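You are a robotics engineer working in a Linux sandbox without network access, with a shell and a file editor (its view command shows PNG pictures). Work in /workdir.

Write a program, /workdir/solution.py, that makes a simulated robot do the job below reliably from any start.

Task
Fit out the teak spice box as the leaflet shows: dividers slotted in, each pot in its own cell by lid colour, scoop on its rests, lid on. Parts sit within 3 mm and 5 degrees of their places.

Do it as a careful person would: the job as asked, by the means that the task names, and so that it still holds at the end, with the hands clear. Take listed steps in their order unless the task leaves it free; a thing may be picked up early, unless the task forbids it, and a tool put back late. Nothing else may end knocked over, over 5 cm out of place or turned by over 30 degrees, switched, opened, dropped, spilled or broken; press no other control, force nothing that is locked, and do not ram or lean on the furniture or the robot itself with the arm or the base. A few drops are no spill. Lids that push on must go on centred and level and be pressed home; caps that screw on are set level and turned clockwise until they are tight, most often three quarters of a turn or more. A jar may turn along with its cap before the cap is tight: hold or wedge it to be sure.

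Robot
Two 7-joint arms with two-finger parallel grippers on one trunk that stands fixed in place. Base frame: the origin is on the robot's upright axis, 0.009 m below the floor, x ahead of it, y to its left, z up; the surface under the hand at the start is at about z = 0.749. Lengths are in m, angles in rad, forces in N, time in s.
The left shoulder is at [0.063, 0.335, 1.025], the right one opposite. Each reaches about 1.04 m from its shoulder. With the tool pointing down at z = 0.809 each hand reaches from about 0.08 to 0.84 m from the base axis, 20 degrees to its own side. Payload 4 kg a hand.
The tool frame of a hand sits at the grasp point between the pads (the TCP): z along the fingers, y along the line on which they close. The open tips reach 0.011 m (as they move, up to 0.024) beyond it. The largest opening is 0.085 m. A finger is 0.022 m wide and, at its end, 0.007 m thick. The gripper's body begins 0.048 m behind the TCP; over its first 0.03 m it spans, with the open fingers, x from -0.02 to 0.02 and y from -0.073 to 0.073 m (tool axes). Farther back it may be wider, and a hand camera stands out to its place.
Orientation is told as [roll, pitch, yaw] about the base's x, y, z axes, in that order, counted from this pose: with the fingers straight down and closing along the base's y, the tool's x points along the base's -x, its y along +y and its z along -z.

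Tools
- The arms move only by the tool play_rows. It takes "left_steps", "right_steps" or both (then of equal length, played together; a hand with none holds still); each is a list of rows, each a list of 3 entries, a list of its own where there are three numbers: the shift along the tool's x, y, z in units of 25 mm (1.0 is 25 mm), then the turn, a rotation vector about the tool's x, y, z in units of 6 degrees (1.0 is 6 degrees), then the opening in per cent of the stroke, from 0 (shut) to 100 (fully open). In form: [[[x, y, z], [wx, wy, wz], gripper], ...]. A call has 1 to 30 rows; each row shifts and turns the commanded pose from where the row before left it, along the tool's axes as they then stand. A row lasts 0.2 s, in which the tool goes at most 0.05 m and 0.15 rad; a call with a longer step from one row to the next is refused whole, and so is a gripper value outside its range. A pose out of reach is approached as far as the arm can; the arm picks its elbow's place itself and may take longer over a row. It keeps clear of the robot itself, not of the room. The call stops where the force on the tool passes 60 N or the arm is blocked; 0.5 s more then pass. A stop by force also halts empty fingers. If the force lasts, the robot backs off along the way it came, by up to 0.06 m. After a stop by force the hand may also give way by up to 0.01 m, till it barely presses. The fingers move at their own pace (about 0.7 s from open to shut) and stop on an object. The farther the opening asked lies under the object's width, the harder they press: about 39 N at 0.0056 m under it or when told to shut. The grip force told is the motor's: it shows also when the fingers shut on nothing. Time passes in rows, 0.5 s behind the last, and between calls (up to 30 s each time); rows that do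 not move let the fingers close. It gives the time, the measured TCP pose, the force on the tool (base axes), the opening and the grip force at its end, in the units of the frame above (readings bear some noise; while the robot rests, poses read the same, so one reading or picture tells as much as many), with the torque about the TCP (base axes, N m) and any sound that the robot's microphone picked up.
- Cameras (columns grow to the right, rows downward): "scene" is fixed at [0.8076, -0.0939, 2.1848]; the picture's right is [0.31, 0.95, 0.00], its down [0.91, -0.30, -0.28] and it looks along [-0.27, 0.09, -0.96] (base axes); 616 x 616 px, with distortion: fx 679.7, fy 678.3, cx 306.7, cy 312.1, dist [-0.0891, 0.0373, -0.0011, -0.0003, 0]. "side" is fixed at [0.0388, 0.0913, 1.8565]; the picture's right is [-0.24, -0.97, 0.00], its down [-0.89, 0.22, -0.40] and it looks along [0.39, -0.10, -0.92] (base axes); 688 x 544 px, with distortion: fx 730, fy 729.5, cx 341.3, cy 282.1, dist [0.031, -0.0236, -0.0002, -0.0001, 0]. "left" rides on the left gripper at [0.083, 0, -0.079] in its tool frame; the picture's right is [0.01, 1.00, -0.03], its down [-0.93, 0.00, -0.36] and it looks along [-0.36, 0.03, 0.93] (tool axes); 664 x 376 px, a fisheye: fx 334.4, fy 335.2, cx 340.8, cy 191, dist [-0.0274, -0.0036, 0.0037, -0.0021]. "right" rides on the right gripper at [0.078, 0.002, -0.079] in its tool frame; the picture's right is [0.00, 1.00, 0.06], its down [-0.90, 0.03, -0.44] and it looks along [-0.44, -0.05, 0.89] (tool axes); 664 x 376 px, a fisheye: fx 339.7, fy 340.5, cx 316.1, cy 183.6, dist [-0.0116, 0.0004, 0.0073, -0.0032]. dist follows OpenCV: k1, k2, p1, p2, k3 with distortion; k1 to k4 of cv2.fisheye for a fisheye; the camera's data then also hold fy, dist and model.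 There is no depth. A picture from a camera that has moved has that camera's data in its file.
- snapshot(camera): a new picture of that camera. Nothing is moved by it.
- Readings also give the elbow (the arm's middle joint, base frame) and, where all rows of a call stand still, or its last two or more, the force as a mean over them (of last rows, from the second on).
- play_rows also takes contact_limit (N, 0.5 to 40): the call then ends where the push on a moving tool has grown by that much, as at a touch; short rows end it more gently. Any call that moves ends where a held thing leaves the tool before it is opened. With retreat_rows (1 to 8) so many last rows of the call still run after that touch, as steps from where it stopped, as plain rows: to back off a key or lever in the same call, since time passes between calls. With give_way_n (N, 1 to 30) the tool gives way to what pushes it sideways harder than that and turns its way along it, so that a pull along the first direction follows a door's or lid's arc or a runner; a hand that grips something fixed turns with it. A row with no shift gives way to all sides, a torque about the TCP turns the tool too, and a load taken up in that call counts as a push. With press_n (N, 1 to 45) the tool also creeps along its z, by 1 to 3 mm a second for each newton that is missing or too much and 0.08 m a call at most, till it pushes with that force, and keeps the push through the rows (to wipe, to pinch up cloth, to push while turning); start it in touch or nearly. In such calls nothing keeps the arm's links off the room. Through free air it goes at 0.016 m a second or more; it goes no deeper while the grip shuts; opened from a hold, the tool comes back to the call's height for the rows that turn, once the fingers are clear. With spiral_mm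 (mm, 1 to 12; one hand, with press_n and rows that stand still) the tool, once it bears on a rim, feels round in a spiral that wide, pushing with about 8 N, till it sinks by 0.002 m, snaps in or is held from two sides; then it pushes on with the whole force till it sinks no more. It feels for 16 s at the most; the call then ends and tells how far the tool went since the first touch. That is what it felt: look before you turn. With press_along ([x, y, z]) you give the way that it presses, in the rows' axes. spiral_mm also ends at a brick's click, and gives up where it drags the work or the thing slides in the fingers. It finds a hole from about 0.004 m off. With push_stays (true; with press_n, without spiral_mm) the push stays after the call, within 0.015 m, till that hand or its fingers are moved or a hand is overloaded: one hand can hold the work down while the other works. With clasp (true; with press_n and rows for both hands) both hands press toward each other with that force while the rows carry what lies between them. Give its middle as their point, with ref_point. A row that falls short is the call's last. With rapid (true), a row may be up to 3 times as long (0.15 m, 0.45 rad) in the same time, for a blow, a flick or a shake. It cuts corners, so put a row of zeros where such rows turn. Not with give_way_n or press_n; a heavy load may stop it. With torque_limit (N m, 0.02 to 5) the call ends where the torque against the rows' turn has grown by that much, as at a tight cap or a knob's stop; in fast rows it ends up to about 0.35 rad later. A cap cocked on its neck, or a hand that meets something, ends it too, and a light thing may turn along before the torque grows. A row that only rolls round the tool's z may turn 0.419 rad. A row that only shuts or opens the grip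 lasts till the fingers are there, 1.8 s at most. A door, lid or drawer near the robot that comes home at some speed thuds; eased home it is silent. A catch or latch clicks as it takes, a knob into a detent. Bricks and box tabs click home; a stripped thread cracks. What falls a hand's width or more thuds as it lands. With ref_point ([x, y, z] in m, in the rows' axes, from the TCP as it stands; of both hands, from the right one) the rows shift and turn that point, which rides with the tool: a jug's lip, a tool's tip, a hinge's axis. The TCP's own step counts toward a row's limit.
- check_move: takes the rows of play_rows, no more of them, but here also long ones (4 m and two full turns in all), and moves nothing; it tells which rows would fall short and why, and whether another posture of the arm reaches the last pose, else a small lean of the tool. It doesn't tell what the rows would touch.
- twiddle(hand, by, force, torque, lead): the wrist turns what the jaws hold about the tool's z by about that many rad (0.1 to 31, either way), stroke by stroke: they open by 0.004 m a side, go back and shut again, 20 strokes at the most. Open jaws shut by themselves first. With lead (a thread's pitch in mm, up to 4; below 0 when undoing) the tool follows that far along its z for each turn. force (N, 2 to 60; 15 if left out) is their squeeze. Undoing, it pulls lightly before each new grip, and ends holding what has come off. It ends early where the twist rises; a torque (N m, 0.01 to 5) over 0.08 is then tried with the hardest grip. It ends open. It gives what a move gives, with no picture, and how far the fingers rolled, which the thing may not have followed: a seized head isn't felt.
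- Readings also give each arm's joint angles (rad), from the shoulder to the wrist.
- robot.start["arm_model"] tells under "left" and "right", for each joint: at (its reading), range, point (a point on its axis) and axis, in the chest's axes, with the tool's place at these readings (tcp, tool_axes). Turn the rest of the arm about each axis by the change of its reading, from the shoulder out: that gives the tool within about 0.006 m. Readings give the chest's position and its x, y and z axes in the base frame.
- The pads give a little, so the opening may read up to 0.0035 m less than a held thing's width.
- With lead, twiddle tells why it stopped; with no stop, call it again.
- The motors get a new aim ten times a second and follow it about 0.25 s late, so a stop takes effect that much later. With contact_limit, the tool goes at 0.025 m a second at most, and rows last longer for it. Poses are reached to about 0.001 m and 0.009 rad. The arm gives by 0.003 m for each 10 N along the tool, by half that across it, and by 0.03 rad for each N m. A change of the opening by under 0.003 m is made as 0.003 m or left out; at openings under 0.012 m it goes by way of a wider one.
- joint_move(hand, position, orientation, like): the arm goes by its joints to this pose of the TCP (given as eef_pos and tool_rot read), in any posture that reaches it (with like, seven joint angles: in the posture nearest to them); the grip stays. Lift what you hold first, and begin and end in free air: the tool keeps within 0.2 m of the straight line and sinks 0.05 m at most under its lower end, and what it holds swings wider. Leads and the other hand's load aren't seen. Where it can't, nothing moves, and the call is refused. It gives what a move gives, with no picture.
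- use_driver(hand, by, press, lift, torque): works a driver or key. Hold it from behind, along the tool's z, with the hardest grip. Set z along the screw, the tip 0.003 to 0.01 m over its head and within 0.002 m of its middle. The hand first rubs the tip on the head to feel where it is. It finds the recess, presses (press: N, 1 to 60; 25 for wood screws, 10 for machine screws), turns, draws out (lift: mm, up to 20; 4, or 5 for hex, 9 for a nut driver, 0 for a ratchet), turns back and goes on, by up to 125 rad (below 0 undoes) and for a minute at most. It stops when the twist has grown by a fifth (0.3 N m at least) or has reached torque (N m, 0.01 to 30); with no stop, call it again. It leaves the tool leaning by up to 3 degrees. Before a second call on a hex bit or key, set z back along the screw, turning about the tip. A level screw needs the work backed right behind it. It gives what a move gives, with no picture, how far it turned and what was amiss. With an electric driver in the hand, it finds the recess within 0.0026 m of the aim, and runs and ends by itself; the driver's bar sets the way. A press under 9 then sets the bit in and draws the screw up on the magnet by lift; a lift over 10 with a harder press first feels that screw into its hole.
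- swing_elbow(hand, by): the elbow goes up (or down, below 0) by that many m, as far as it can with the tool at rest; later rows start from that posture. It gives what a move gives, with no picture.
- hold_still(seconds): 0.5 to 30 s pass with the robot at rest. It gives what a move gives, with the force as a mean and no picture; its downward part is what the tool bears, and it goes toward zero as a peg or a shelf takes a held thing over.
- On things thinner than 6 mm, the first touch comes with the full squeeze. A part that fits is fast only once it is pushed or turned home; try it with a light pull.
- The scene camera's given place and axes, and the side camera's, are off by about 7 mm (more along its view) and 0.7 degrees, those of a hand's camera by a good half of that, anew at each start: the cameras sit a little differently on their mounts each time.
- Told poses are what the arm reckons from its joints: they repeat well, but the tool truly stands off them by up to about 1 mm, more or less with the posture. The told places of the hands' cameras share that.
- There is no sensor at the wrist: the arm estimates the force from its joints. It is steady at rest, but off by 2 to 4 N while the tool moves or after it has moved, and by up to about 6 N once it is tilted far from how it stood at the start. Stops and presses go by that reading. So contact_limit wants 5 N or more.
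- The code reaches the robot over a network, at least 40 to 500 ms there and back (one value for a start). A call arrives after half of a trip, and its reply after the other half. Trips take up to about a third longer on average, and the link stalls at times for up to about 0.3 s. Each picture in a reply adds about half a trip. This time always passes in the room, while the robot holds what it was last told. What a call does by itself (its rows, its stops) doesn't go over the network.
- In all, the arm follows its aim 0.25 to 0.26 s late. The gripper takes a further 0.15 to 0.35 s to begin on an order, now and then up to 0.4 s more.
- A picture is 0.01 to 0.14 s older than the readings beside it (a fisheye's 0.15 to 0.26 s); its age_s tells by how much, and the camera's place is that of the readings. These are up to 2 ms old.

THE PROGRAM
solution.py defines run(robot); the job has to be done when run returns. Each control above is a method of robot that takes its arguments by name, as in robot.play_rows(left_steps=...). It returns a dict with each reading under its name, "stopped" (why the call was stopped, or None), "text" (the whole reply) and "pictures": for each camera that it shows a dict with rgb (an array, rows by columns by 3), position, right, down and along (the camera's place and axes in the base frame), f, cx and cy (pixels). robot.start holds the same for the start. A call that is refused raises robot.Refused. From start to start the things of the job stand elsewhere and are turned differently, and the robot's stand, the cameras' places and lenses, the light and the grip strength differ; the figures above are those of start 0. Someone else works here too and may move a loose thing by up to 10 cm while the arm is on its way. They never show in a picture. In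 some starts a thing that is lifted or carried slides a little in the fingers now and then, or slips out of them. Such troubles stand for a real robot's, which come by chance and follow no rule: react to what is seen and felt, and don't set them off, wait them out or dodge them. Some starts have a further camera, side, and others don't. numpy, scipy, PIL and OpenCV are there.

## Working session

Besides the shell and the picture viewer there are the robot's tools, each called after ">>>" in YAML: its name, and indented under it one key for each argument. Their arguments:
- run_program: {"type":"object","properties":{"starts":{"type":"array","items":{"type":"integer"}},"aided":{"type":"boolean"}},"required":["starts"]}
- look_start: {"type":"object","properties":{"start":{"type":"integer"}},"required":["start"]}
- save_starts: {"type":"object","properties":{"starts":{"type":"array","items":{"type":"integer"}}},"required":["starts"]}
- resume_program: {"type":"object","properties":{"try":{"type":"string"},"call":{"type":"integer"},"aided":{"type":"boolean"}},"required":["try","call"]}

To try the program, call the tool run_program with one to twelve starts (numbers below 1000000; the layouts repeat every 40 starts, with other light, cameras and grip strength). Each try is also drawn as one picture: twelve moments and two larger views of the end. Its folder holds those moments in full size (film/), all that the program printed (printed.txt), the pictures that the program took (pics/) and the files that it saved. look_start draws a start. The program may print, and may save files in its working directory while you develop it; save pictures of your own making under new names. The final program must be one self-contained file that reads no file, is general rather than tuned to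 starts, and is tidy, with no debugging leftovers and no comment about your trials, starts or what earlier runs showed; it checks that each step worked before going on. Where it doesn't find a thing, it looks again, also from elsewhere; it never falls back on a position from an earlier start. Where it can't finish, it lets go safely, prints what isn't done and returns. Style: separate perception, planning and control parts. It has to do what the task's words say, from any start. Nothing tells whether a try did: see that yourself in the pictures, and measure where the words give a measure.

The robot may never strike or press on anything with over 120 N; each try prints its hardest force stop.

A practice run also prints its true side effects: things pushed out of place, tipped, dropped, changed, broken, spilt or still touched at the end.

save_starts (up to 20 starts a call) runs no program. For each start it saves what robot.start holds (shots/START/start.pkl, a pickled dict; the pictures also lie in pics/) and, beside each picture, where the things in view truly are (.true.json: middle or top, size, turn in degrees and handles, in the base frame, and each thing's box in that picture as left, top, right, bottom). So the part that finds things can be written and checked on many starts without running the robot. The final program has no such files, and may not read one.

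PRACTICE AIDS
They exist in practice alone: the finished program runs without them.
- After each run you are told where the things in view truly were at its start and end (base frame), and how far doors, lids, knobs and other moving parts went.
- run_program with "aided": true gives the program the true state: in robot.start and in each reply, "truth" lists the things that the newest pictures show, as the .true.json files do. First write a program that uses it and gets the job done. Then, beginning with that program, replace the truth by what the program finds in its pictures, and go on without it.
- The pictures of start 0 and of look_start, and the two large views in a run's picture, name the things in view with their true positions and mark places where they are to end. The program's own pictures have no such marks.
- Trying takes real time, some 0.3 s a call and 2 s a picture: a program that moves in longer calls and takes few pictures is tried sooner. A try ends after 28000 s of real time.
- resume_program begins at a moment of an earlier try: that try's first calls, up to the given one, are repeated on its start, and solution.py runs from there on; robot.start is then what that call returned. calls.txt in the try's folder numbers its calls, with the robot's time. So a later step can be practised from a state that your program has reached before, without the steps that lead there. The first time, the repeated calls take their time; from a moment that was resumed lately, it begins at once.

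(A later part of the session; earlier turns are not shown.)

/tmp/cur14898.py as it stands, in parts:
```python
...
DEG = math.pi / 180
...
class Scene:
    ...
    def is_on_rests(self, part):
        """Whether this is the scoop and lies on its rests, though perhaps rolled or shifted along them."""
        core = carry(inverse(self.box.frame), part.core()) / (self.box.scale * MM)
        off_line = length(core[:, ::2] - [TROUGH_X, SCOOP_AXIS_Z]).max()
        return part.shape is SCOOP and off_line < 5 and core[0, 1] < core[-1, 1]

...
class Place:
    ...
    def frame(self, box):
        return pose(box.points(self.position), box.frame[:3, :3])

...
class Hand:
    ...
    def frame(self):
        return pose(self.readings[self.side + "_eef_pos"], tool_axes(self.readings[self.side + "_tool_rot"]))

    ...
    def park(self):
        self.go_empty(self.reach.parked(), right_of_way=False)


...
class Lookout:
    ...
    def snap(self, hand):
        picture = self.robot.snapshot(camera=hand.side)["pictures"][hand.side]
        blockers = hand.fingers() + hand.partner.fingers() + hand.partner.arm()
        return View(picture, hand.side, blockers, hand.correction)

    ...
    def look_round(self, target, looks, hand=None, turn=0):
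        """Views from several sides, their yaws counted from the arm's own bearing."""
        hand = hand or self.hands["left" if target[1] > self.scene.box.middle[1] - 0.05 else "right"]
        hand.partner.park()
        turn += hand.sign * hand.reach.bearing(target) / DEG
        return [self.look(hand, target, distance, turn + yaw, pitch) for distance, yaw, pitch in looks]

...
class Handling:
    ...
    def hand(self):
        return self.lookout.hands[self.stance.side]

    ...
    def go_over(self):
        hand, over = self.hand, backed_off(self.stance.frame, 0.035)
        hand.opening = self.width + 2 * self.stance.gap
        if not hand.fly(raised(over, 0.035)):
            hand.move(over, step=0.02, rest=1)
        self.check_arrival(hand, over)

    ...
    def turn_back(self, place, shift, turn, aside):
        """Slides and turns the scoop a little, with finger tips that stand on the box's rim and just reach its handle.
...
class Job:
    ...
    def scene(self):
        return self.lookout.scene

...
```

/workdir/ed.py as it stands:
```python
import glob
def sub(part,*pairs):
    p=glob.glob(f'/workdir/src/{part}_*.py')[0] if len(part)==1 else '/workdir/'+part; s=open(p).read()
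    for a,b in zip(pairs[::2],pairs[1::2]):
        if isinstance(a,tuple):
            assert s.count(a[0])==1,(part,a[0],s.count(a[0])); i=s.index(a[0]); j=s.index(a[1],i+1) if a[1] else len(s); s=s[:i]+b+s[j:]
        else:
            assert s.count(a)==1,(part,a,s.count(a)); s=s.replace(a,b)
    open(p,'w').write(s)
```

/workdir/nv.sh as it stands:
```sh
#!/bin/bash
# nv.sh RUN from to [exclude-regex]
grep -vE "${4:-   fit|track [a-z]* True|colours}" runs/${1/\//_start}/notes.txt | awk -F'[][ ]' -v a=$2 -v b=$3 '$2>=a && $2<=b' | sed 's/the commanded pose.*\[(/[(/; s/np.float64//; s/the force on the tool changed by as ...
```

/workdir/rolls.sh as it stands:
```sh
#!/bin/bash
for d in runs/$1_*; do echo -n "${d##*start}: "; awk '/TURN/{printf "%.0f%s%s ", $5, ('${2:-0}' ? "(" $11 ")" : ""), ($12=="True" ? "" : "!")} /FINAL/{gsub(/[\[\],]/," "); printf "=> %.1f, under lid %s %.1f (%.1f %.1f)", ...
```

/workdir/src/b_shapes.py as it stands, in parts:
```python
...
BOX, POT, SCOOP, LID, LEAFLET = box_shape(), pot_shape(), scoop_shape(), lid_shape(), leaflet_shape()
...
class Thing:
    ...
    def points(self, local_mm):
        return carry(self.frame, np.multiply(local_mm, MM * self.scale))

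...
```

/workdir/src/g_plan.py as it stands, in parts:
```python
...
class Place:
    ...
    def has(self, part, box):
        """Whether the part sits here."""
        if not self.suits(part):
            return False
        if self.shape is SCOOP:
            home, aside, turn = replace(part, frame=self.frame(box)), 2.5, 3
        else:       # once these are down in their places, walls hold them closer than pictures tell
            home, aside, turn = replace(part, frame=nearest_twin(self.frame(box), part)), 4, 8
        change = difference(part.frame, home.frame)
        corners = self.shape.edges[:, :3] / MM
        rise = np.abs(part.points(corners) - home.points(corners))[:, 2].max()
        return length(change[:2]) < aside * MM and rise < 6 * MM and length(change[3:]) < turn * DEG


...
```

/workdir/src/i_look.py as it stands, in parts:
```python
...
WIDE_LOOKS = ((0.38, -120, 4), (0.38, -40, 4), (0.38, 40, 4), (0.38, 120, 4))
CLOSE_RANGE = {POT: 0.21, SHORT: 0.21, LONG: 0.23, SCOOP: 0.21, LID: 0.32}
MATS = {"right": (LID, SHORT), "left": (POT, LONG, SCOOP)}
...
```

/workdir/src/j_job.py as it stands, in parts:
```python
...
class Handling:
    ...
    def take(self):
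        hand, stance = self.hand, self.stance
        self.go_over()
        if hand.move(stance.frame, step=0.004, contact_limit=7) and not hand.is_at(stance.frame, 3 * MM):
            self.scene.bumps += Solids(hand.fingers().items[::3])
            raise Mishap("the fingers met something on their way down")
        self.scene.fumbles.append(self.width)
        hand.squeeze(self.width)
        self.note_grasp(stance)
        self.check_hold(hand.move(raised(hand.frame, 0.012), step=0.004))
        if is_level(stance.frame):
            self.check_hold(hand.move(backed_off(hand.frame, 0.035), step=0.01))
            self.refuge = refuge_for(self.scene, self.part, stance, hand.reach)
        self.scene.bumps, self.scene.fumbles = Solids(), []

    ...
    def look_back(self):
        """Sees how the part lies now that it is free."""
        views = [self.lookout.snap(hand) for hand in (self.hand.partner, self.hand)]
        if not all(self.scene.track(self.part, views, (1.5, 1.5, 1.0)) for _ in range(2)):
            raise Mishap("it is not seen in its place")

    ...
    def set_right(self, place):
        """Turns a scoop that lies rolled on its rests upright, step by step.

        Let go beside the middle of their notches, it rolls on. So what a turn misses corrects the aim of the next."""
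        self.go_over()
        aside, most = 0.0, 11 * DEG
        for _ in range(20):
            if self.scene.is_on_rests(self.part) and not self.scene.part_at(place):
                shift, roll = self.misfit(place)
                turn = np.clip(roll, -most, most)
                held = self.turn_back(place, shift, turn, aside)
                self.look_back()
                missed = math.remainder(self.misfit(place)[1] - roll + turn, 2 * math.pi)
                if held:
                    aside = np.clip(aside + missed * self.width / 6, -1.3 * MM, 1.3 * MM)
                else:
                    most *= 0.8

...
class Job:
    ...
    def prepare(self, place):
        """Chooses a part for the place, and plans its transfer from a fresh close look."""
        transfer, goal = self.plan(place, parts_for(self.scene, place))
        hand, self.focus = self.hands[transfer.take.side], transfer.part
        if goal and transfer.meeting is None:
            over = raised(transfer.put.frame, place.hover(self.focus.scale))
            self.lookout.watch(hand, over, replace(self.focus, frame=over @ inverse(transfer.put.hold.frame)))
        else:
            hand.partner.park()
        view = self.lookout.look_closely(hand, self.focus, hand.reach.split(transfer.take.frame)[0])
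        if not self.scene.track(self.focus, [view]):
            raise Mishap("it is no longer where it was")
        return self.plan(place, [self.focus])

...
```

>>> run_program:
  starts: [300,312,313,314,315,316,320,321,322,323,326,327]

```text
start 300: the program ran to its end; ended at 1285 s after 555 calls; force stops 0; side effects: none; picture: runs/042_start300/film.png
truly, at the start (base frame, m): teak spice box middle [0.6, -0.03, 0.759], turned -96.0 degrees; short divider middle [0.387, -0.309, 0.76], turned 88.0 degrees; short divider middle [0.421, -0.31, 0.76], turned 88.0 degrees; short divider middle [0.454, -0.312, 0.76], turned 88.0 degrees; long divider middle [0.427, 0.279, 0.76], turned 92.0 degrees; long divider middle [0.46, 0.28, 0.76], turned 92.0 degrees; turmeric pot middle [0.718, 0.401, 0.775], turned -19.0 degrees; pepper pot middle [0.581, 0.168, 0.775], turned 25.0 degrees; chilli pot middle [0.651, 0.245, 0.775], turned -69.0 degrees; salt pot middle [0.579, 0.245, 0.775], turned 128.0 degrees; cardamom pot middle [0.7, 0.184, 0.775], turned 25.0 degrees; urad dal pot middle [0.717, 0.315, 0.775], turned -174.0 degrees; cloves pot middle [0.641, 0.179, 0.775], turned 159.0 degrees; toor dal pot middle [0.56, 0.307, 0.775], turned 17.0 degrees; cumin pot middle [0.64, 0.302, 0.775], turned 71.0 degrees; hing pot middle [0.716, 0.245, 0.775], turned 116.0 degrees
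truly, at the end (base frame, m): teak spice box middle [0.6, -0.03, 0.759], turned -96.0 degrees; short divider middle [0.609, -0.087, 0.762], turned -6.0 degrees; short divider middle [0.614, -0.032, 0.762], turned -6.0 degrees; short divider middle [0.62, 0.022, 0.762], turned 174.0 degrees; long divider middle [0.587, -0.03, 0.762], turned 84.0 degrees; long divider middle [0.642, -0.036, 0.762], turned 84.0 degrees; turmeric pot middle [0.678, 0.044, 0.777], turned -55.0 degrees; pepper pot middle [0.673, -0.011, 0.777], turned 2.0 degrees; chilli pot middle [0.667, -0.065, 0.777], turned -75.0 degrees; salt pot middle [0.661, -0.12, 0.777], turned 107.0 degrees; cardamom pot middle [0.623, 0.05, 0.777], turned 5.0 degrees; urad dal pot middle [0.618, -0.006, 0.777], turned 165.0 degrees; cloves pot middle [0.611, -0.06, 0.777], turned 135.0 degrees; toor dal pot middle [0.606, -0.115, 0.777], turned -4.0 degrees; cumin pot middle [0.569, 0.056, 0.777], turned 50.0 degrees; hing pot middle [0.563, 0.001, 0.777], turned 94.0 degrees
[439] scoop: the fingers met something on their way down
[555] the spice box is fitted out
[555] real 1798 cpu 281 elbow (0.3478, 117)

start 312: the program ran to its end; ended at 1159 s after 516 calls; force stops 0; side effects: none; picture: runs/042_start312/film.png
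truly, at the start (base frame, m): teak spice box middle [0.681, -0.01, 0.751], turned -88.0 degrees; short divider middle [0.479, -0.336, 0.752], turned 92.0 degrees; short divider middle [0.499, -0.342, 0.752], turned 93.0 degrees; short divider middle [0.548, -0.333, 0.752], turned 92.0 degrees; long divider middle [0.468, 0.304, 0.752], turned 93.0 degrees; long divider middle [0.509, 0.304, 0.752], turned 97.0 degrees; turmeric pot middle [0.76, 0.431, 0.768], turned 135.0 degrees; pepper pot middle [0.696, 0.419, 0.768], turned -148.0 degrees; chilli pot middle [0.755, 0.287, 0.768], turned 164.0 degrees; salt pot middle [0.6, 0.273, 0.768], turned 110.0 degrees; cardamom pot middle [0.623, 0.349, 0.768], turned -24.0 degrees; urad dal pot middle [0.757, 0.226, 0.768], turned 94.0 degrees; cloves pot middle [0.746, 0.347, 0.768], turned 155.0 degrees; toor dal pot middle [0.685, 0.355, 0.768], turned -166.0 degrees; cumin pot middle [0.696, 0.193, 0.768], turned -55.0 degrees; hing pot middle [0.611, 0.21, 0.768], turned -13.0 degrees
truly, at the end (base frame, m): teak spice box middle [0.681, -0.01, 0.751], turned -88.0 degrees; short divider middle [0.694, 0.048, 0.754], turned 2.0 degrees; short divider middle [0.696, -0.01, 0.754], turned 2.0 degrees; short divider middle [0.698, -0.067, 0.754], turned 2.0 degrees; long divider middle [0.725, -0.009, 0.754], turned 92.0 degrees; long divider middle [0.667, -0.011, 0.754], turned 92.0 degrees; turmeric pot middle [0.751, 0.078, 0.77], turned 106.0 degrees; pepper pot middle [0.753, 0.022, 0.77], turned -176.0 degrees; chilli pot middle [0.754, -0.036, 0.77], turned 165.0 degrees; salt pot middle [0.756, -0.094, 0.77], turned 96.0 degrees; cardamom pot middle [0.694, 0.076, 0.77], turned -52.0 degrees; urad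 dal pot middle [0.696, 0.018, 0.77], turned 81.0 degrees; cloves pot middle [0.697, -0.038, 0.77], turned 127.0 degrees; toor dal pot middle [0.699, -0.096, 0.77], turned 166.0 degrees; cumin pot middle [0.635, 0.075, 0.77], turned -64.0 degrees; hing pot middle [0.637, 0.017, 0.77], turned -27.0 degrees
[516] the spice box is fitted out
[516] real 1556 cpu 154 elbow (0.3622, 152)

start 313: the program ran to its end; ended at 1130 s after 516 calls; force stops 0; side effects: none; picture: runs/042_start313/film.png
truly, at the start (base frame, m): teak spice box middle [0.682, -0.054, 0.765], turned -82.0 degrees; short divider middle [0.505, -0.4, 0.766], turned 94.0 degrees; short divider middle [0.537, -0.398, 0.766], turned 94.0 degrees; short divider middle [0.57, -0.396, 0.766], turned 94.0 degrees; long divider middle [0.495, 0.26, 0.766], turned 94.0 degrees; long divider middle [0.545, 0.261, 0.766], turned 89.0 degrees; turmeric pot middle [0.705, 0.217, 0.78], turned 98.0 degrees; pepper pot middle [0.815, 0.398, 0.773], turned 95.0 degrees; chilli pot middle [0.638, 0.246, 0.78], turned 148.0 degrees; salt pot middle [0.708, 0.292, 0.78], turned -154.0 degrees; cardamom pot middle [0.617, 0.386, 0.78], turned -16.0 degrees; urad dal pot middle [0.675, 0.376, 0.78], turned -24.0 degrees; cloves pot middle [0.725, 0.158, 0.78], turned 70.0 degrees; toor dal pot middle [0.624, 0.166, 0.78], turned -136.0 degrees; cumin pot middle [0.628, 0.304, 0.78], turned 90.0 degrees; hing pot middle [0.759, 0.335, 0.78], turned 69.0 degrees
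truly, at the end (base frame, m): teak spice box middle [0.682, -0.054, 0.765], turned -82.0 degrees; short divider middle [0.697, -0.052, 0.768], turned 8.0 degrees; short divider middle [0.704, -0.105, 0.768], turned 8.0 degrees; short divider middle [0.689, 0.001, 0.768], turned 8.0 degrees; long divider middle [0.723, -0.048, 0.768], turned -82.0 degrees; long divider middle [0.67, -0.055, 0.768], turned 98.0 degrees; turmeric pot middle [0.739, 0.035, 0.782], turned 91.0 degrees; pepper pot middle [0.746, -0.017, 0.782], turned 72.0 degrees; chilli pot middle [0.753, -0.071, 0.782], turned 141.0 degrees; salt pot middle [0.761, -0.124, 0.782], turned -176.0 degrees; cardamom pot middle [0.687, 0.028, 0.782], turned -37.0 degrees; urad dal pot middle [0.694, -0.026, 0.782], turned -47.0 degrees; cloves pot middle [0.701, -0.078, 0.782], turned 47.0 degrees; toor dal pot middle [0.709, -0.131, 0.782], turned -158.0 degrees; cumin pot middle [0.633, 0.021, 0.782], turned 82.0 degrees; hing pot middle [0.64, -0.033, 0.782], turned 47.0 degrees
[516] the spice box is fitted out
[516] real 1503 cpu 125 elbow (0.3279, 40)

start 314: the program ran to its end; ended at 1619 s after 633 calls; force stops 0; side effects: none; picture: runs/042_start314/film.png
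truly, at the start (base frame, m): teak spice box middle [0.526, 0.002, 0.765], turned -82.0 degrees; short divider middle [0.367, -0.328, 0.766], turned 93.0 degrees; short divider middle [0.392, -0.328, 0.766], turned 93.0 degrees; short divider middle [0.439, -0.324, 0.766], turned 93.0 degrees; long divider middle [0.28, 0.304, 0.766], turned 95.0 degrees; long divider middle [0.302, 0.328, 0.766], turned 94.0 degrees; turmeric pot middle [0.512, 0.277, 0.782], turned 144.0 degrees; pepper pot middle [0.586, 0.435, 0.782], turned 25.0 degrees; chilli pot middle [0.421, 0.185, 0.782], turned 55.0 degrees; salt pot middle [0.535, 0.196, 0.782], turned 126.0 degrees; cardamom pot middle [0.423, 0.421, 0.782], turned -69.0 degrees; urad dal pot middle [0.611, 0.225, 0.782], turned -40.0 degrees; cloves pot middle [0.499, 0.35, 0.782], turned -12.0 degrees; toor dal pot middle [0.574, 0.371, 0.782], turned 98.0 degrees; cumin pot middle [0.583, 0.298, 0.782], turned 26.0 degrees; hing pot middle [0.434, 0.346, 0.782], turned -47.0 degrees
truly, at the end (base frame, m): teak spice box middle [0.526, 0.002, 0.765], turned -82.0 degrees; short divider middle [0.542, 0.004, 0.768], turned 8.0 degrees; short divider middle [0.55, -0.056, 0.768], turned -172.0 degrees; short divider middle [0.533, 0.064, 0.768], turned 8.0 degrees; long divider middle [0.512, 0.0, 0.768], turned 98.0 degrees; long divider middle [0.572, 0.007, 0.768], turned 98.0 degrees; turmeric pot middle [0.588, 0.102, 0.784], turned 136.0 degrees; pepper pot middle [0.597, 0.043, 0.784], turned 4.0 degrees; chilli pot middle [0.605, -0.018, 0.784], turned 48.0 degrees; salt pot middle [0.614, -0.078, 0.784], turned 101.0 degrees; cardamom pot middle [0.529, 0.093, 0.784], turned -92.0 degrees; urad dal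 pot middle [0.537, 0.033, 0.784], turned -62.0 degrees; cloves pot middle [0.546, -0.028, 0.784], turned -172.0 degrees; toor dal pot middle [0.554, -0.086, 0.784], turned 61.0 degrees; cumin pot middle [0.468, 0.085, 0.784], turned 4.0 degrees; hing pot middle [0.478, 0.025, 0.784], turned -69.0 degrees
[181] blue pot: it is not between the fingers
[291] orange pot: it is not between the fingers
[343] purple pot: it is not between the fingers
[370] purple pot: it is not between the fingers
[633] the spice box is fitted out
[633] real 2161 cpu 330 elbow (0.3851, 307)

start 315: the program ran to its end; ended at 1348 s after 542 calls; force stops 0; side effects: none; picture: runs/042_start315/film.png
truly, at the start (base frame, m): teak spice box middle [0.58, 0.019, 0.754], turned -97.0 degrees; short divider middle [0.356, -0.282, 0.755], turned 87.0 degrees; short divider middle [0.391, -0.283, 0.755], turned 87.0 degrees; short divider middle [0.427, -0.285, 0.755], turned 87.0 degrees; long divider middle [0.376, 0.355, 0.755], turned 83.0 degrees; long divider middle [0.425, 0.355, 0.755], turned 81.0 degrees; turmeric pot middle [0.524, 0.449, 0.77], turned 48.0 degrees; pepper pot middle [0.601, 0.272, 0.77], turned 109.0 degrees; chilli pot middle [0.488, 0.221, 0.77], turned -3.0 degrees; salt pot middle [0.671, 0.411, 0.77], turned 120.0 degrees; cardamom pot middle [0.598, 0.371, 0.77], turned -35.0 degrees; urad dal pot middle [0.664, 0.277, 0.77], turned 89.0 degrees; cloves pot middle [0.568, 0.214, 0.77], turned 142.0 degrees; toor dal pot middle [0.603, 0.438, 0.77], turned -119.0 degrees; cumin pot middle [0.65, 0.211, 0.77], turned 125.0 degrees; hing pot middle [0.663, 0.345, 0.77], turned -1.0 degrees
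truly, at the end (base frame, m): teak spice box middle [0.58, 0.019, 0.754], turned -97.0 degrees; short divider middle [0.595, 0.016, 0.757], turned -7.0 degrees; short divider middle [0.588, -0.042, 0.757], turned -7.0 degrees; short divider middle [0.601, 0.075, 0.757], turned -7.0 degrees; long divider middle [0.624, 0.013, 0.757], turned -97.0 degrees; long divider middle [0.566, 0.019, 0.757], turned 83.0 degrees; turmeric pot middle [0.664, 0.097, 0.772], turned 12.0 degrees; pepper pot middle [0.658, 0.04, 0.772], turned 87.0 degrees; chilli pot middle [0.65, -0.02, 0.772], turned -24.0 degrees; salt pot middle [0.645, -0.079, 0.772], turned 85.0 degrees; cardamom pot middle [0.606, 0.103, 0.772], turned -56.0 degrees; urad dal pot middle [0.599, 0.045, 0.772], turned 82.0 degrees; cloves pot middle [0.591, -0.014, 0.772], turned 122.0 degrees; toor dal pot middle [0.585, -0.071, 0.772], turned -156.0 degrees; cumin pot middle [0.547, 0.111, 0.772], turned 103.0 degrees; hing pot middle [0.54, 0.052, 0.772], turned -23.0 degrees
[542] the spice box is fitted out
[542] real 1657 cpu 97 elbow (0.368, 117)

start 316: the program ran to its end; ended at 1232 s after 559 calls; force stops 0; side effects: none; picture: runs/042_start316/film.png
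truly, at the start (base frame, m): teak spice box middle [0.667, 0.007, 0.766], turned -90.0 degrees; short divider middle [0.513, -0.301, 0.767], turned 88.0 degrees; short divider middle [0.548, -0.302, 0.767], turned 88.0 degrees; short divider middle [0.582, -0.303, 0.767], turned 88.0 degrees; long divider middle [0.468, 0.373, 0.767], turned 81.0 degrees; long divider middle [0.501, 0.35, 0.767], turned 89.0 degrees; turmeric pot middle [0.62, 0.448, 0.782], turned 105.0 degrees; pepper pot middle [0.672, 0.297, 0.782], turned 140.0 degrees; chilli pot middle [0.732, 0.285, 0.782], turned 25.0 degrees; salt pot middle [0.666, 0.226, 0.782], turned 167.0 degrees; cardamom pot middle [0.684, 0.436, 0.782], turned -147.0 degrees; urad dal pot middle [0.747, 0.221, 0.782], turned -32.0 degrees; cloves pot middle [0.599, 0.372, 0.782], turned -170.0 degrees; toor dal pot middle [0.599, 0.232, 0.782], turned -159.0 degrees; cumin pot middle [0.774, 0.445, 0.782], turned -79.0 degrees; hing pot middle [0.755, 0.365, 0.782], turned -81.0 degrees
truly, at the end (base frame, m): teak spice box middle [0.667, 0.007, 0.766], turned -90.0 degrees; short divider middle [0.682, -0.051, 0.769], turned 0.0 degrees; short divider middle [0.681, 0.007, 0.769], turned 0.0 degrees; short divider middle [0.681, 0.064, 0.769], turned 0.0 degrees; long divider middle [0.71, 0.006, 0.769], turned -90.0 degrees; long divider middle [0.653, 0.007, 0.769], turned 90.0 degrees; turmeric pot middle [0.74, 0.092, 0.784], turned 75.0 degrees; pepper pot middle [0.74, 0.035, 0.784], turned 122.0 degrees; chilli pot middle [0.74, -0.023, 0.784], turned 6.0 degrees; salt pot middle [0.739, -0.081, 0.784], turned 152.0 degrees; cardamom pot middle [0.683, 0.092, 0.784], turned -176.0 degrees; urad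 dal pot middle [0.682, 0.035, 0.784], turned -47.0 degrees; cloves pot middle [0.683, -0.022, 0.784], turned 160.0 degrees; toor dal pot middle [0.681, -0.08, 0.784], turned -176.0 degrees; cumin pot middle [0.624, 0.092, 0.784], turned -109.0 degrees; hing pot middle [0.625, 0.035, 0.784], turned -111.0 degrees
[346] grey pot: it is not between the fingers
[559] the spice box is fitted out
[559] real 1605 cpu 142 elbow (0.3511, 118)

start 320: the program ran to its end; ended at 1419 s after 609 calls; force stops 0; side effects: none; picture: runs/042_start320/film.png
truly, at the start (base frame, m): teak spice box middle [0.531, -0.031, 0.769], turned -95.0 degrees; short divider middle [0.251, -0.312, 0.77], turned 85.0 degrees; short divider middle [0.285, -0.315, 0.77], turned 85.0 degrees; short divider middle [0.319, -0.317, 0.77], turned 85.0 degrees; long divider middle [0.321, 0.327, 0.77], turned 82.0 degrees; long divider middle [0.354, 0.322, 0.77], turned 82.0 degrees; turmeric pot middle [0.446, 0.342, 0.785], turned 122.0 degrees; pepper pot middle [0.647, 0.415, 0.785], turned -149.0 degrees; chilli pot middle [0.619, 0.188, 0.785], turned -31.0 degrees; salt pot middle [0.622, 0.31, 0.785], turned 18.0 degrees; cardamom pot middle [0.503, 0.2, 0.785], turned 91.0 degrees; urad dal pot middle [0.603, 0.25, 0.785], turned -117.0 degrees; cloves pot middle [0.556, 0.318, 0.785], turned -110.0 degrees; toor dal pot middle [0.453, 0.28, 0.785], turned 22.0 degrees; cumin pot middle [0.546, 0.416, 0.785], turned 54.0 degrees; hing pot middle [0.471, 0.433, 0.785], turned -11.0 degrees
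truly, at the end (base frame, m): teak spice box middle [0.531, -0.031, 0.769], turned -95.0 degrees; short divider middle [0.546, -0.033, 0.772], turned 175.0 degrees; short divider middle [0.541, -0.089, 0.772], turned -5.0 degrees; short divider middle [0.55, 0.023, 0.772], turned -5.0 degrees; long divider middle [0.518, -0.031, 0.772], turned -95.0 degrees; long divider middle [0.573, -0.036, 0.772], turned 85.0 degrees; turmeric pot middle [0.609, 0.047, 0.787], turned 101.0 degrees; pepper pot middle [0.604, -0.01, 0.787], turned 178.0 degrees; chilli pot middle [0.601, -0.067, 0.787], turned -50.0 degrees; salt pot middle [0.595, -0.123, 0.787], turned -1.0 degrees; cardamom pot middle [0.553, 0.051, 0.787], turned 72.0 degrees; urad dal pot middle [0.548, -0.005, 0.787], turned -138.0 degrees; cloves pot middle [0.544, -0.061, 0.787], turned -130.0 degrees; toor dal pot middle [0.539, -0.118, 0.787], turned -14.0 degrees; cumin pot middle [0.496, 0.056, 0.787], turned 20.0 degrees; hing pot middle [0.492, 0.0, 0.787], turned -46.0 degrees
[264] orange pot: it is not between the fingers
[398] teal pot: it is not between the fingers
[609] the spice box is fitted out
[609] real 1912 cpu 247 elbow (0.337, 46)

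start 321: the program ran to its end; ended at 1356 s after 573 calls; force stops 0; side effects: none; picture: runs/042_start321/film.png
truly, at the start (base frame, m): teak spice box middle [0.672, -0.076, 0.772], turned -91.0 degrees; short divider middle [0.441, -0.419, 0.773], turned 91.0 degrees; short divider middle [0.478, -0.418, 0.773], turned 91.0 degrees; short divider middle [0.515, -0.417, 0.773], turned 91.0 degrees; long divider middle [0.473, 0.239, 0.773], turned 90.0 degrees; long divider middle [0.51, 0.239, 0.773], turned 90.0 degrees; turmeric pot middle [0.616, 0.295, 0.79], turned 164.0 degrees; pepper pot middle [0.616, 0.376, 0.79], turned -90.0 degrees; chilli pot middle [0.7, 0.373, 0.79], turned -101.0 degrees; salt pot middle [0.716, 0.187, 0.79], turned 141.0 degrees; cardamom pot middle [0.789, 0.271, 0.79], turned 151.0 degrees; urad dal pot middle [0.61, 0.121, 0.79], turned -169.0 degrees; cloves pot middle [0.695, 0.107, 0.79], turned -27.0 degrees; toor dal pot middle [0.772, 0.346, 0.79], turned -33.0 degrees; cumin pot middle [0.624, 0.204, 0.79], turned 107.0 degrees; hing pot middle [0.785, 0.2, 0.79], turned -61.0 degrees
truly, at the end (base frame, m): teak spice box middle [0.672, -0.076, 0.772], turned -91.0 degrees; short divider middle [0.687, -0.138, 0.775], turned 179.0 degrees; short divider middle [0.688, -0.076, 0.775], turned 179.0 degrees; short divider middle [0.69, -0.015, 0.775], turned -1.0 degrees; long divider middle [0.719, -0.077, 0.775], turned 89.0 degrees; long divider middle [0.658, -0.076, 0.775], turned 89.0 degrees; turmeric pot middle [0.752, 0.014, 0.792], turned 147.0 degrees; pepper pot middle [0.751, -0.046, 0.792], turned -152.0 degrees; chilli pot middle [0.749, -0.11, 0.792], turned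 -132.0 degrees; salt pot middle [0.747, -0.17, 0.792], turned 127.0 degrees; cardamom pot middle [0.69, 0.016, 0.792], turned 136.0 degrees; urad dal pot middle [0.69, -0.046, 0.792], turned -170.0 degrees; cloves pot middle [0.688, -0.106, 0.792], turned -43.0 degrees; toor dal pot middle [0.687, -0.169, 0.792], turned -64.0 degrees; cumin pot middle [0.629, 0.016, 0.792], turned 92.0 degrees; hing pot middle [0.627, -0.045, 0.792], turned -77.0 degrees
[183] blue pot: it is not between the fingers
[573] the spice box is fitted out
[573] real 1738 cpu 137 elbow (0.317, 151)

start 322: the program ran to its end; ended at 1392 s after 555 calls; force stops 0; side effects: none; picture: runs/042_start322/film.png
truly, at the start (base frame, m): teak spice box middle [0.456, -0.001, 0.768], turned -93.0 degrees; short divider middle [0.238, -0.314, 0.769], turned 88.0 degrees; short divider middle [0.28, -0.3, 0.769], turned 94.0 degrees; short divider middle [0.313, -0.317, 0.769], turned -92.0 degrees; long divider middle [0.272, 0.313, 0.769], turned 87.0 degrees; long divider middle [0.309, 0.311, 0.769], turned 87.0 degrees; turmeric pot middle [0.593, 0.175, 0.786], turned 101.0 degrees; pepper pot middle [0.497, 0.426, 0.786], turned -123.0 degrees; chilli pot middle [0.511, 0.286, 0.786], turned -109.0 degrees; salt pot middle [0.409, 0.255, 0.786], turned 145.0 degrees; cardamom pot middle [0.574, 0.266, 0.786], turned -91.0 degrees; urad dal pot middle [0.499, 0.17, 0.786], turned 110.0 degrees; cloves pot middle [0.499, 0.351, 0.786], turned -127.0 degrees; toor dal pot middle [0.576, 0.354, 0.786], turned -156.0 degrees; cumin pot middle [0.587, 0.422, 0.786], turned -93.0 degrees; hing pot middle [0.427, 0.479, 0.782], turned 32.0 degrees
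truly, at the end (base frame, m): teak spice box middle [0.456, -0.001, 0.768], turned -93.0 degrees; short divider middle [0.472, -0.001, 0.771], turned -3.0 degrees; short divider middle [0.469, -0.063, 0.771], turned -3.0 degrees; short divider middle [0.475, 0.061, 0.771], turned 177.0 degrees; long divider middle [0.441, 0.001, 0.771], turned 87.0 degrees; long divider middle [0.502, -0.002, 0.771], turned 87.0 degrees; turmeric pot middle [0.538, 0.088, 0.788], turned 85.0 degrees; pepper pot middle [0.536, 0.028, 0.788], turned -157.0 degrees; chilli pot middle [0.532, -0.035, 0.788], turned -128.0 degrees; salt pot middle [0.53, -0.098, 0.788], turned 111.0 degrees; cardamom pot middle [0.476, 0.092, 0.788], turned -109.0 degrees; urad dal pot middle [0.474, 0.029, 0.788], turned 109.0 degrees; cloves pot middle [0.47, -0.032, 0.788], turned -160.0 degrees; toor dal pot middle [0.467, -0.095, 0.788], turned 171.0 degrees; cumin pot middle [0.414, 0.095, 0.788], turned -125.0 degrees; hing pot middle [0.41, 0.033, 0.788], turned 61.0 degrees
[188] blue pot: it is not between the fingers
[555] the spice box is fitted out
[555] real 1867 cpu 234 elbow (0.341, 107)

start 323: the program ran to its end; ended at 1053 s after 515 calls; force stops 0; side effects: none; picture: runs/042_start323/film.png
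truly, at the start (base frame, m): teak spice box middle [0.469, -0.025, 0.761], turned -94.0 degrees; short divider middle [0.29, -0.314, 0.762], turned 87.0 degrees; short divider middle [0.323, -0.315, 0.762], turned 87.0 degrees; short divider middle [0.354, -0.304, 0.762], turned 82.0 degrees; long divider middle [0.301, 0.284, 0.762], turned 88.0 degrees; long divider middle [0.348, 0.281, 0.762], turned 85.0 degrees; turmeric pot middle [0.449, 0.307, 0.777], turned -94.0 degrees; pepper pot middle [0.515, 0.179, 0.777], turned 160.0 degrees; chilli pot middle [0.512, 0.24, 0.777], turned 68.0 degrees; salt pot middle [0.58, 0.231, 0.777], turned -103.0 degrees; cardamom pot middle [0.509, 0.3, 0.777], turned -75.0 degrees; urad dal pot middle [0.593, 0.17, 0.777], turned 133.0 degrees; cloves pot middle [0.452, 0.157, 0.777], turned 155.0 degrees; toor dal pot middle [0.528, 0.377, 0.777], turned 23.0 degrees; cumin pot middle [0.595, 0.367, 0.777], turned 40.0 degrees; hing pot middle [0.591, 0.3, 0.777], turned -74.0 degrees
truly, at the end (base frame, m): teak spice box middle [0.469, -0.025, 0.761], turned -94.0 degrees; short divider middle [0.487, 0.03, 0.764], turned -4.0 degrees; short divider middle [0.48, -0.082, 0.764], turned -4.0 degrees; short divider middle [0.483, -0.026, 0.764], turned -4.0 degrees; long divider middle [0.456, -0.024, 0.764], turned 86.0 degrees; long divider middle [0.511, -0.028, 0.764], turned 86.0 degrees; turmeric pot middle [0.544, 0.053, 0.779], turned -113.0 degrees; pepper pot middle [0.541, -0.002, 0.779], turned 156.0 degrees; chilli pot middle [0.537, -0.058, 0.779], turned 65.0 degrees; salt pot middle [0.534, -0.113, 0.779], turned -137.0 degrees; cardamom pot middle [0.489, 0.058, 0.779], turned -92.0 degrees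; urad dal pot middle [0.486, 0.001, 0.779], turned 114.0 degrees; cloves pot middle [0.481, -0.054, 0.779], turned 137.0 degrees; toor dal pot middle [0.479, -0.11, 0.779], turned -11.0 degrees; cumin pot middle [0.434, 0.062, 0.779], turned 5.0 degrees; hing pot middle [0.43, 0.005, 0.779], turned -108.0 degrees
[515] the spice box is fitted out
[515] real 1421 cpu 109 elbow (0.3472, 125)

start 326: the program ran to its end; ended at 1158 s after 535 calls; force stops 0; side effects: none; picture: runs/042_start326/film.png
truly, at the start (base frame, m): teak spice box middle [0.578, 0.024, 0.76], turned -94.0 degrees; short divider middle [0.396, -0.277, 0.761], turned 92.0 degrees; short divider middle [0.437, -0.263, 0.761], turned -86.0 degrees; short divider middle [0.46, -0.275, 0.761], turned 92.0 degrees; long divider middle [0.382, 0.307, 0.761], turned 94.0 degrees; long divider middle [0.414, 0.309, 0.761], turned 94.0 degrees; turmeric pot middle [0.533, 0.22, 0.776], turned 144.0 degrees; pepper pot middle [0.675, 0.472, 0.773], turned 29.0 degrees; chilli pot middle [0.662, 0.233, 0.776], turned 116.0 degrees; salt pot middle [0.591, 0.334, 0.776], turned -16.0 degrees; cardamom pot middle [0.642, 0.363, 0.776], turned 61.0 degrees; urad dal pot middle [0.579, 0.277, 0.776], turned 44.0 degrees; cloves pot middle [0.514, 0.298, 0.776], turned -120.0 degrees; toor dal pot middle [0.515, 0.36, 0.776], turned -91.0 degrees; cumin pot middle [0.595, 0.204, 0.776], turned 136.0 degrees; hing pot middle [0.513, 0.448, 0.776], turned -31.0 degrees
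truly, at the end (base frame, m): teak spice box middle [0.578, 0.024, 0.76], turned -94.0 degrees; short divider middle [0.588, -0.031, 0.763], turned -4.0 degrees; short divider middle [0.592, 0.023, 0.763], turned 176.0 degrees; short divider middle [0.596, 0.076, 0.763], turned -4.0 degrees; long divider middle [0.618, 0.021, 0.763], turned 86.0 degrees; long divider middle [0.565, 0.024, 0.763], turned 86.0 degrees; turmeric pot middle [0.651, 0.099, 0.777], turned 125.0 degrees; pepper pot middle [0.647, 0.046, 0.777], turned -34.0 degrees; chilli pot middle [0.644, -0.008, 0.777], turned 113.0 degrees; salt pot middle [0.641, -0.063, 0.777], turned -65.0 degrees; cardamom pot middle [0.597, 0.103, 0.777], turned 43.0 degrees; urad dal pot middle [0.594, 0.05, 0.777], turned 26.0 degrees; cloves pot middle [0.59, -0.005, 0.777], turned -137.0 degrees; toor dal pot middle [0.587, -0.058, 0.777], turned -126.0 degrees; cumin pot middle [0.544, 0.106, 0.777], turned 117.0 degrees; hing pot middle [0.54, 0.052, 0.777], turned -65.0 degrees
[535] the spice box is fitted out
[535] real 1536 cpu 137 elbow (0.3571, 125)

start 327: the program ran to its end; ended at 1270 s after 529 calls; force stops 0; side effects: none; picture: runs/042_start327/film.png
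truly, at the start (base frame, m): teak spice box middle [0.566, 0.026, 0.767], turned -81.0 degrees; short divider middle [0.403, -0.309, 0.768], turned 97.0 degrees; short divider middle [0.436, -0.305, 0.768], turned 97.0 degrees; short divider middle [0.47, -0.301, 0.768], turned 97.0 degrees; long divider middle [0.396, 0.302, 0.768], turned 98.0 degrees; long divider middle [0.416, 0.302, 0.768], turned 96.0 degrees; turmeric pot middle [0.625, 0.206, 0.783], turned -162.0 degrees; pepper pot middle [0.675, 0.278, 0.783], turned 53.0 degrees; chilli pot middle [0.652, 0.449, 0.783], turned -124.0 degrees; salt pot middle [0.498, 0.347, 0.783], turned 87.0 degrees; cardamom pot middle [0.492, 0.438, 0.783], turned -12.0 degrees; urad dal pot middle [0.59, 0.455, 0.783], turned -65.0 degrees; cloves pot middle [0.516, 0.286, 0.783], turned 175.0 degrees; toor dal pot middle [0.579, 0.37, 0.783], turned 165.0 degrees; cumin pot middle [0.653, 0.375, 0.783], turned -147.0 degrees; hing pot middle [0.603, 0.274, 0.783], turned -151.0 degrees
truly, at the end (base frame, m): teak spice box middle [0.566, 0.026, 0.767], turned -81.0 degrees; short divider middle [0.589, -0.028, 0.77], turned -171.0 degrees; short divider middle [0.58, 0.027, 0.77], turned -171.0 degrees; short divider middle [0.572, 0.082, 0.77], turned -171.0 degrees; long divider middle [0.553, 0.023, 0.77], turned 99.0 degrees; long divider middle [0.608, 0.031, 0.77], turned 99.0 degrees; turmeric pot middle [0.623, 0.118, 0.784], turned -168.0 degrees; pepper pot middle [0.632, 0.063, 0.784], turned 47.0 degrees; chilli pot middle [0.64, 0.008, 0.784], turned -160.0 degrees; salt pot middle [0.649, -0.047, 0.784], turned 50.0 degrees; cardamom pot middle [0.567, 0.11, 0.784], turned -33.0 degrees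; urad dal pot middle [0.576, 0.055, 0.784], turned -86.0 degrees; cloves pot middle [0.584, 0.0, 0.784], turned 155.0 degrees; toor dal pot middle [0.594, -0.055, 0.784], turned 143.0 degrees; cumin pot middle [0.512, 0.102, 0.784], turned -168.0 degrees; hing pot middle [0.521, 0.046, 0.784], turned -173.0 degrees
[102] left short divider: the fingers met something on their way down
[529] the spice box is fitted out
[529] real 1733 cpu 250 elbow (0.3901, 122)
```

```bash
cd /workdir && rm -rf src_v42 && cp -r src src_v42; for d in runs/042_*; do echo -n "${d:14} "; grep -h VIEWS $d/notes.txt | sed 's/   */ /g'; done; ./rolls.sh 042 | cut -c1-120; ./nv.sh 042/300 425 480 | grep -v "survey\|inspect\|lose" | cut -c1-180
```

```text
300 [527 1226s] VIEWS [ 0.58 0.28 -0.14 -1.32 -0.67 1.07 -0.61 0.68]
312 [488 1100s] VIEWS [ 0.7 1.74 1.52 -1.27 -0.05 0.71 1.06 2.88]
313 [486 1065s] VIEWS [-1.09 -0.07 0.91 1.21 -1.23 -0.33 0.92 1.06]
314 [603 1561s] VIEWS [ 0.65 -0.82 -1.1 -0.16 0.38 -3.08 1.81 0.86]
315 [512 1272s] VIEWS [ 2.67 0.79 0.53 -1.25 0.85 1.35 0.12 1.4 ]
316 [531 1172s] VIEWS [0.4 2.38 1.74 0.77 2.37 1.09 1.26 2.36]
320 [579 1358s] VIEWS [ 0.31 -2.17 -1.15 -0.85 -4.69 -2.67 -2.03 0.02]
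321 [545 1294s] VIEWS [ 0.09 -0.27 -0.98 -2.35 -0.51 -1.99 -0.08 1.58]
322 [527 1328s] VIEWS [-2.08 0.1 0.14 0.51 -1.37 0.78 -0.39 0.38]
323 [487 995s] VIEWS [-0.37 -1.35 -0.94 -1.99 -2.48 -0.12 -2.41 -1.75]
326 [505 1096s] VIEWS [0.29 0.56 0.04 3.06 2.84 0.67 2.01 3.62]
327 [501 1214s] VIEWS [-0.49 -5.53 -5.42 -4.56 -6.81 -5.64 -4.49 -5.02]
300: -31 -23 => 0.6, under lid True 0.3 (-0.6 0.6)
312: -9 => 0.7, under lid True 1.7 (-0.0 0.7)
313: -12 => -1.1, under lid True -0.1 (-0.2 1.2)
314: => 0.7, under lid True -0.8 (-0.2 -0.7)
315: -34 -28 -16 -3 => 2.7, under lid True 0.8 (-0.2 -0.5)
316: -6 -6 => 0.4, under lid True 2.4 (-0.3 -0.3)
320: 10 -4 6 => 0.3, under lid True -2.2 (0.3 -0.5)
321: -8 -5 8 => 0.1, under lid True -0.3 (-0.2 -0.9)
322: -12 => -2.1, under lid True 0.1 (-0.1 0.1)
323: 17 => -0.4, under lid True -1.4 (0.1 -0.2)
326: 11 -4 -7 => 0.3, under lid True 0.6 (1.0 0.4)
327: => -0.5, under lid True -5.5 (-0.2 -0.2)
[430 891s] add scoop 0.69 [481. 215.3 755.9] lean 56.3 x [0.54 0.13 0.83] z [-0.82 -0.12 0.56] None
[433 931s] take cost 5.55: left cost 0.17 gap 9.0 yaw -261 tilt 4 hold [17.76 47.96 10.25] -> left cost 0.93 gap 6.0 yaw -276 tilt 0 hold [17.76 47.96 10.25] 
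[436 962s] STOP stopped in row 12 (left hand): contact; [('left', [-1.9, -1.1, 0.9])]
[439 967s] PRINT scoop: the fingers met something on their way down
[448 988s] lead scoop 0.76 [481.4 215.4 755. ] lean 56.4 x [0.54 0.13 0.83] z [-0.82 -0.11 0.55]
[448 988s] lead scoop 0.49 [535.9 -11.8 793.9] lean 12.4 x [ 0.98 -0.07 0.2 ] z [-0.21 -0.06 0.98]
[454 1018s] add scoop 0.70 [481.1 215.2 755.2] lean 56.5 x [0.54 0.13 0.83] z [-0.83 -0.11 0.55] None
[454 1018s] RESULT scoop None
[454 1018s] ===== scoop
[459 1063s] take cost 13.56: left cost 8.10 gap 12.0 yaw -260 tilt 23 hold [18.85 8.99 10.88] -> left cost 3.24 gap 6.0 yaw -276 tilt 20 hold [18.85 8.99 10.88] 
[465 1108s] width 11.2 of 11.5 err [-0.16 0.04 -0.65 0.02 -0.35 0.03] force [0.2, -1.0, -0.5]
[478 1122s] inserted [ 0.05 -0.28 3.24 0.43 -0.05 -0.36] force [0.3, -1.0, -0.8] width 11.2
```

```bash
cd /workdir && python - <<'E'
from ed import sub
sub('i','''CLOSE_RANGE = {''','''HEAD_LOOKS = ((0.17, 80, 0), (0.17, 0, 0), (0.17, -80, 0))
CLOSE_RANGE = {''')
sub('j','''        """Sees how the part lies now that it is free."""
        views = [self.lookout.snap(hand) for hand in (self.hand.partner, self.hand)]
''','''        """Sees how the part lies now that it is free. How far the scoop is rolled shows only close by its head."""
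        if self.part.shape is SCOOP:
            views = self.lookout.look_round(self.part.points(SCOOP_HEAD), HEAD_LOOKS, self.hand)
        else:
            views = [self.lookout.snap(hand) for hand in (self.hand.partner, self.hand)]
''',
'''        self.go_over()
        aside, most = 0.0, 11 * DEG
''','''        aside, most = 0.0, 11 * DEG
''',
'''                held = self.turn_back(place, shift, turn, aside)
''','''                self.go_over()
                held = self.turn_back(place, shift, turn, aside)
''',
'''        if goal and transfer.meeting is None:
            over =''','''        if self.scene.is_on_rests(self.focus):      # it has just been seen from closer by
            hand.partner.park()
            return transfer, goal
        if goal and transfer.meeting is None:
            over =''')
sub('g','replace(part, frame=self.frame(box)), 2.5, 3','replace(part, frame=self.frame(box)), 2.2, 3')
E
grep -n "HANDLE_RADIUS.*=" src/b_shapes.py; cat fake.py | sed -n 1,110p
```

```text
13:HANDLE_RADIUS, BOWL_RADIUS = 6.5, 11.15
"""python fake.py starts...: the whole job on a kinematic stand-in, perception stubbed"""
from tp import *
class Bot:
    class Refused(Exception): pass
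    def __init__(s,n):
        s.start=start(n); s.R={k:Reach(s.start,k) for k in('left','right')}; s.q={k:np.array(s.start[k+'_joint angles']) for k in s.R}
        s.w={k:.085 for k in s.R}; s.t=0; s.n=0; s.notes={}; s.title='start'; s.jm=0; s.job=None; s.held={}
    def fk(s,k): return s.R[k]._forward(s.q[k])
    def flag(s,what,val):
        key=(s.title,what); s.notes[key]=min(s.notes.get(key,(9e9,)),(round(val*1e3),s.n))
    def read(s):
        r={'stopped':None,'time_s':s.t,'text':''}
        for k in s.R:
            f,P,_=s.fk(k); r.update({k+'_eef_pos':f[:3,3],k+'_tool_rot':Rotation.from_matrix(f[:3,:3]@FINGERS_DOWN).as_euler('xyz'),k+'_width':max(s.w[k],s.held.get(k,0)),k+'_joint angles':s.q[k],k+'_elbow':P[3],k+'_force':[0,0,0]})
        return r
    def ik(s,k,f,shares):
        R=s.R[k]
        for sh in shares:
            tool,P,A=s.fk(k); J=np.c_[np.cross(A,tool[:3,3]-P),A].T; d=np.linalg.lstsq(J,difference(f,tool),rcond=1e-3)[0]
            at=np.abs(s.q[k]+sh*d)>R.limits
            if at.any(): d=np.linalg.lstsq(J*~at,difference(f,tool),rcond=2e-2)[0]
            s.q[k]=np.clip(s.q[k]+sh*d/max(1,np.abs(d).max()/.4),-R.limits,R.limits)
        e=separation(s.fk(k)[0],f)
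        if e[0]>.003 or e[1]>.02: s.flag('short'+k[0],-e[0]-e[1]/10)
    def check(s,k):
        sk={a:s.R[a].skeleton(s.fk(a)[0],s.fk(a)[1][3]) for a in s.R}; g=gap_between(*sk.values()); f,P,_=s.fk(k); sc=s.scene
        if g<.135: s.flag('gap',g)
        if k=='left':
            rel=sk[k][:16]-sc.box.middle; d=length(np.maximum(np.c_[rel[:,0]+.25,.48-rel[:,1]],0))[4:].min()
            if d<.075: s.flag('rack',d)
        if s.q[k][5]<.05: s.flag('flip'+k[0],s.q[k][5]/10)
        if length(P[5][:2])<.17: s.flag('body'+k[0],length(P[5][:2]))
        if P[3][0]<.03: s.flag('elbowback'+k[0],P[3][0])
        pts=carry(f,np.vstack([SKIN,finger_solids(max(s.w[k],s.held.get(k,0))).skin()[::5]]))
        d=sc.leaflet.solids().distance(pts).min()
        if d<.02: s.flag('leaflet'+k[0],d)
        if s.w[k]>.084 and f[2,3]<sc.table+.2:
            d=solids_of(o for o in sc.others() if o is not sc.leaflet).distance(pts).min()
            if d<.008: s.flag('things'+k[0],d)
    def play_rows(s,**kw):
        s.n+=1; s.t+=.7
        for k in s.R:
            f=s.fk(k)[0]
            for i,(a,b,g) in enumerate(kw.get(k+'_steps',[])):
                assert length(a)*.025<=.05 and length(b)*6*DEG<=.15 and 0<=g<=100
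                f=f@pose(np.multiply(a,.025),rotation(np.multiply(b,6*DEG))); s.ik(k,f,(.4,1,1)); s.w[k]=g*.00085; s.t+=.2
                if i%2: s.check(k)
        s.say('rows',kw); return s.read()
    def say(s,what,kw):
        if VERB[0]<=s.n<=VERB[1]: print(s.n,what,*[(k,s.fk(k)[0][:3,3],s.fk(k)[0][:3,2],s.fk(k)[1][3],s.q[k]) for k in s.R if k+'_steps' in kw])
    def joint_move(s,hand,position,orientation,like):
        s.n+=1; q0=s.q[hand]; s.q[hand]=np.clip(like,-s.R[hand].limits,s.R[hand].limits); s.ik(hand,pose(position,tool_axes(orientation)),(1,)*5); q1=s.q[hand]
        for u in np.linspace(0,1,int(np.abs(q1-q0).max()/.15)+2): s.q[hand]=q0+u*(q1-q0); s.check(hand)
        s.t+=1+3.5*np.abs(q1-q0).max(); s.jm+=1
        if np.abs(q1-q0).max()>2 and s.n>4: s.flag('bigjm'+hand[0],-np.abs(q1-q0).max()/100)
        s.say('joint',[hand+'_steps']); return s.read()
VERB=eval(os.environ.get('V','0,0'))
SKIN=WRIST_SOLIDS.skin()[::3]
def setup(n):
    b=Bot(n); sc=b.scene=true_scene(n); B=sc.box; s=B.scale; rng=np.random.default_rng(n)
    sc.leaflet=Thing(LEAFLET,pose(B.frame[:3,3]+[.145+.04*s*rng.random(),rng.uniform(-.07,.05),.005],rotation(-60*DEG*EY)),1.)
    l=max(sc.of_shape(LONG),key=lambda p:p.middle[0]); h=max(sc.of_shape(SHORT),key=lambda p:p.middle[0]); up=lambda p:min(twins(p.frame,LONG),key=lambda f:-f[0,0])
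    sc.parts+=[Thing(SCOOP,up(l)@pose([.04*s,0,.0157*s]),s),Thing(LID,up(h)@pose([.15*s,0,0]),s)]
    if os.environ.get('LIE'):
        sc.homes0=[replace(p) for p in sc.parts]; r2=np.random.default_rng(n+1000*int(os.environ['LIE']))
        keep=list(r2.choice(sc.of_shape(POT),4,replace=False))+sc.of_shape(LONG)[:1]+sc.of_shape(SHORT)[:1]; sc.parts=[p for p in sc.parts if p.shape is LID]
        for p in keep:
            for _ in range(300):
                q=replace(p,frame=turned(r2.uniform(0,6.28)*EZ)@turned((180 if p.shape is POT and r2.random()<.1 else 90)*DEG*EY))
                xy=B.middle[:2]+[r2.uniform(-.2,.15),r2.uniform(.17,.5)*(-1 if p.shape is SHORT else 1)]
                q.frame=pose([*(xy-q.middle[:2]),sc.table+MAT-q.lowest()])@q.frame
                if solids_of(sc.others()).distance(q.solids().skin()).min()>.02: sc.parts.append(q); break
        M.Lookout.survey_mats=lambda self:setattr(sc,'homes',sc.homes0)
    j=b.job=Job(b); cols=list(rng.permutation(list(LID_COLOURS)))
    M.Lookout.snap=lambda self,hand:None; M.find_box=lambda *a:B; M.calibrate=lambda *a:{k:pose() for k in b.R}; M.Scene=lambda box:sc
    sc.find_leaflet=sc.track=lambda *a:True; sc.read_leaflet=lambda v:[cols,cols]; sc.seek=lambda *a:None; sc.missing=lambda:{}; M.Chart=lambda *a:None
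    M.Handling.find_box=M.Handling.find_in_hand=M.Handling.is_home=lambda *a:True
    M.Job.inspect_scoop=lambda self:self.lookout.inspect(sc.of_shape(SCOOP)[0].middle,SCOOP); M.Lookout.search=lambda *a:None
    def squeeze(self,w): b.held[self.side]=w; _squeeze(self,w)
    def hand_over(self): b.flag('HO',self.transfer.cost/100); _ho(self)
    def attempt(self,place):
        if not hasattr(b,'all'): b.all=list(sc.places)
        b.title=place.title.replace(' divider','').replace(' ','_') if place.shape is not POT else 'pot%d'%(b.all.index(place)-5)
        for _ in range(3):
            if parts_for(sc,place) and not sc.part_at(place): _attempt(self,place)
        if not sc.part_at(place): sc.places.remove(place)
    M.Hand.squeeze=squeeze; M.Handling.hand_over=hand_over; M.Job.attempt=attempt; M.print=lambda *a:b.flag(str(a[0]),0)
    return b,j
_squeeze,_attempt,_ho=M.Hand.squeeze,M.Job.attempt,M.Handling.hand_over
if __name__=='__main__':
    for n in map(int,sys.argv[1:]):
        t0=time.time(); b,j=setup(n); j.work()
        print(n,b.scene.box.middle[:2],f't{b.t:.0f} jm{b.jm} cpu{time.time()-t0:.0f}',' '.join(f'{k[0]}:{k[1]}{v[0]}@{v[1]}' for k,v in b.notes.items()),flush=True)
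```

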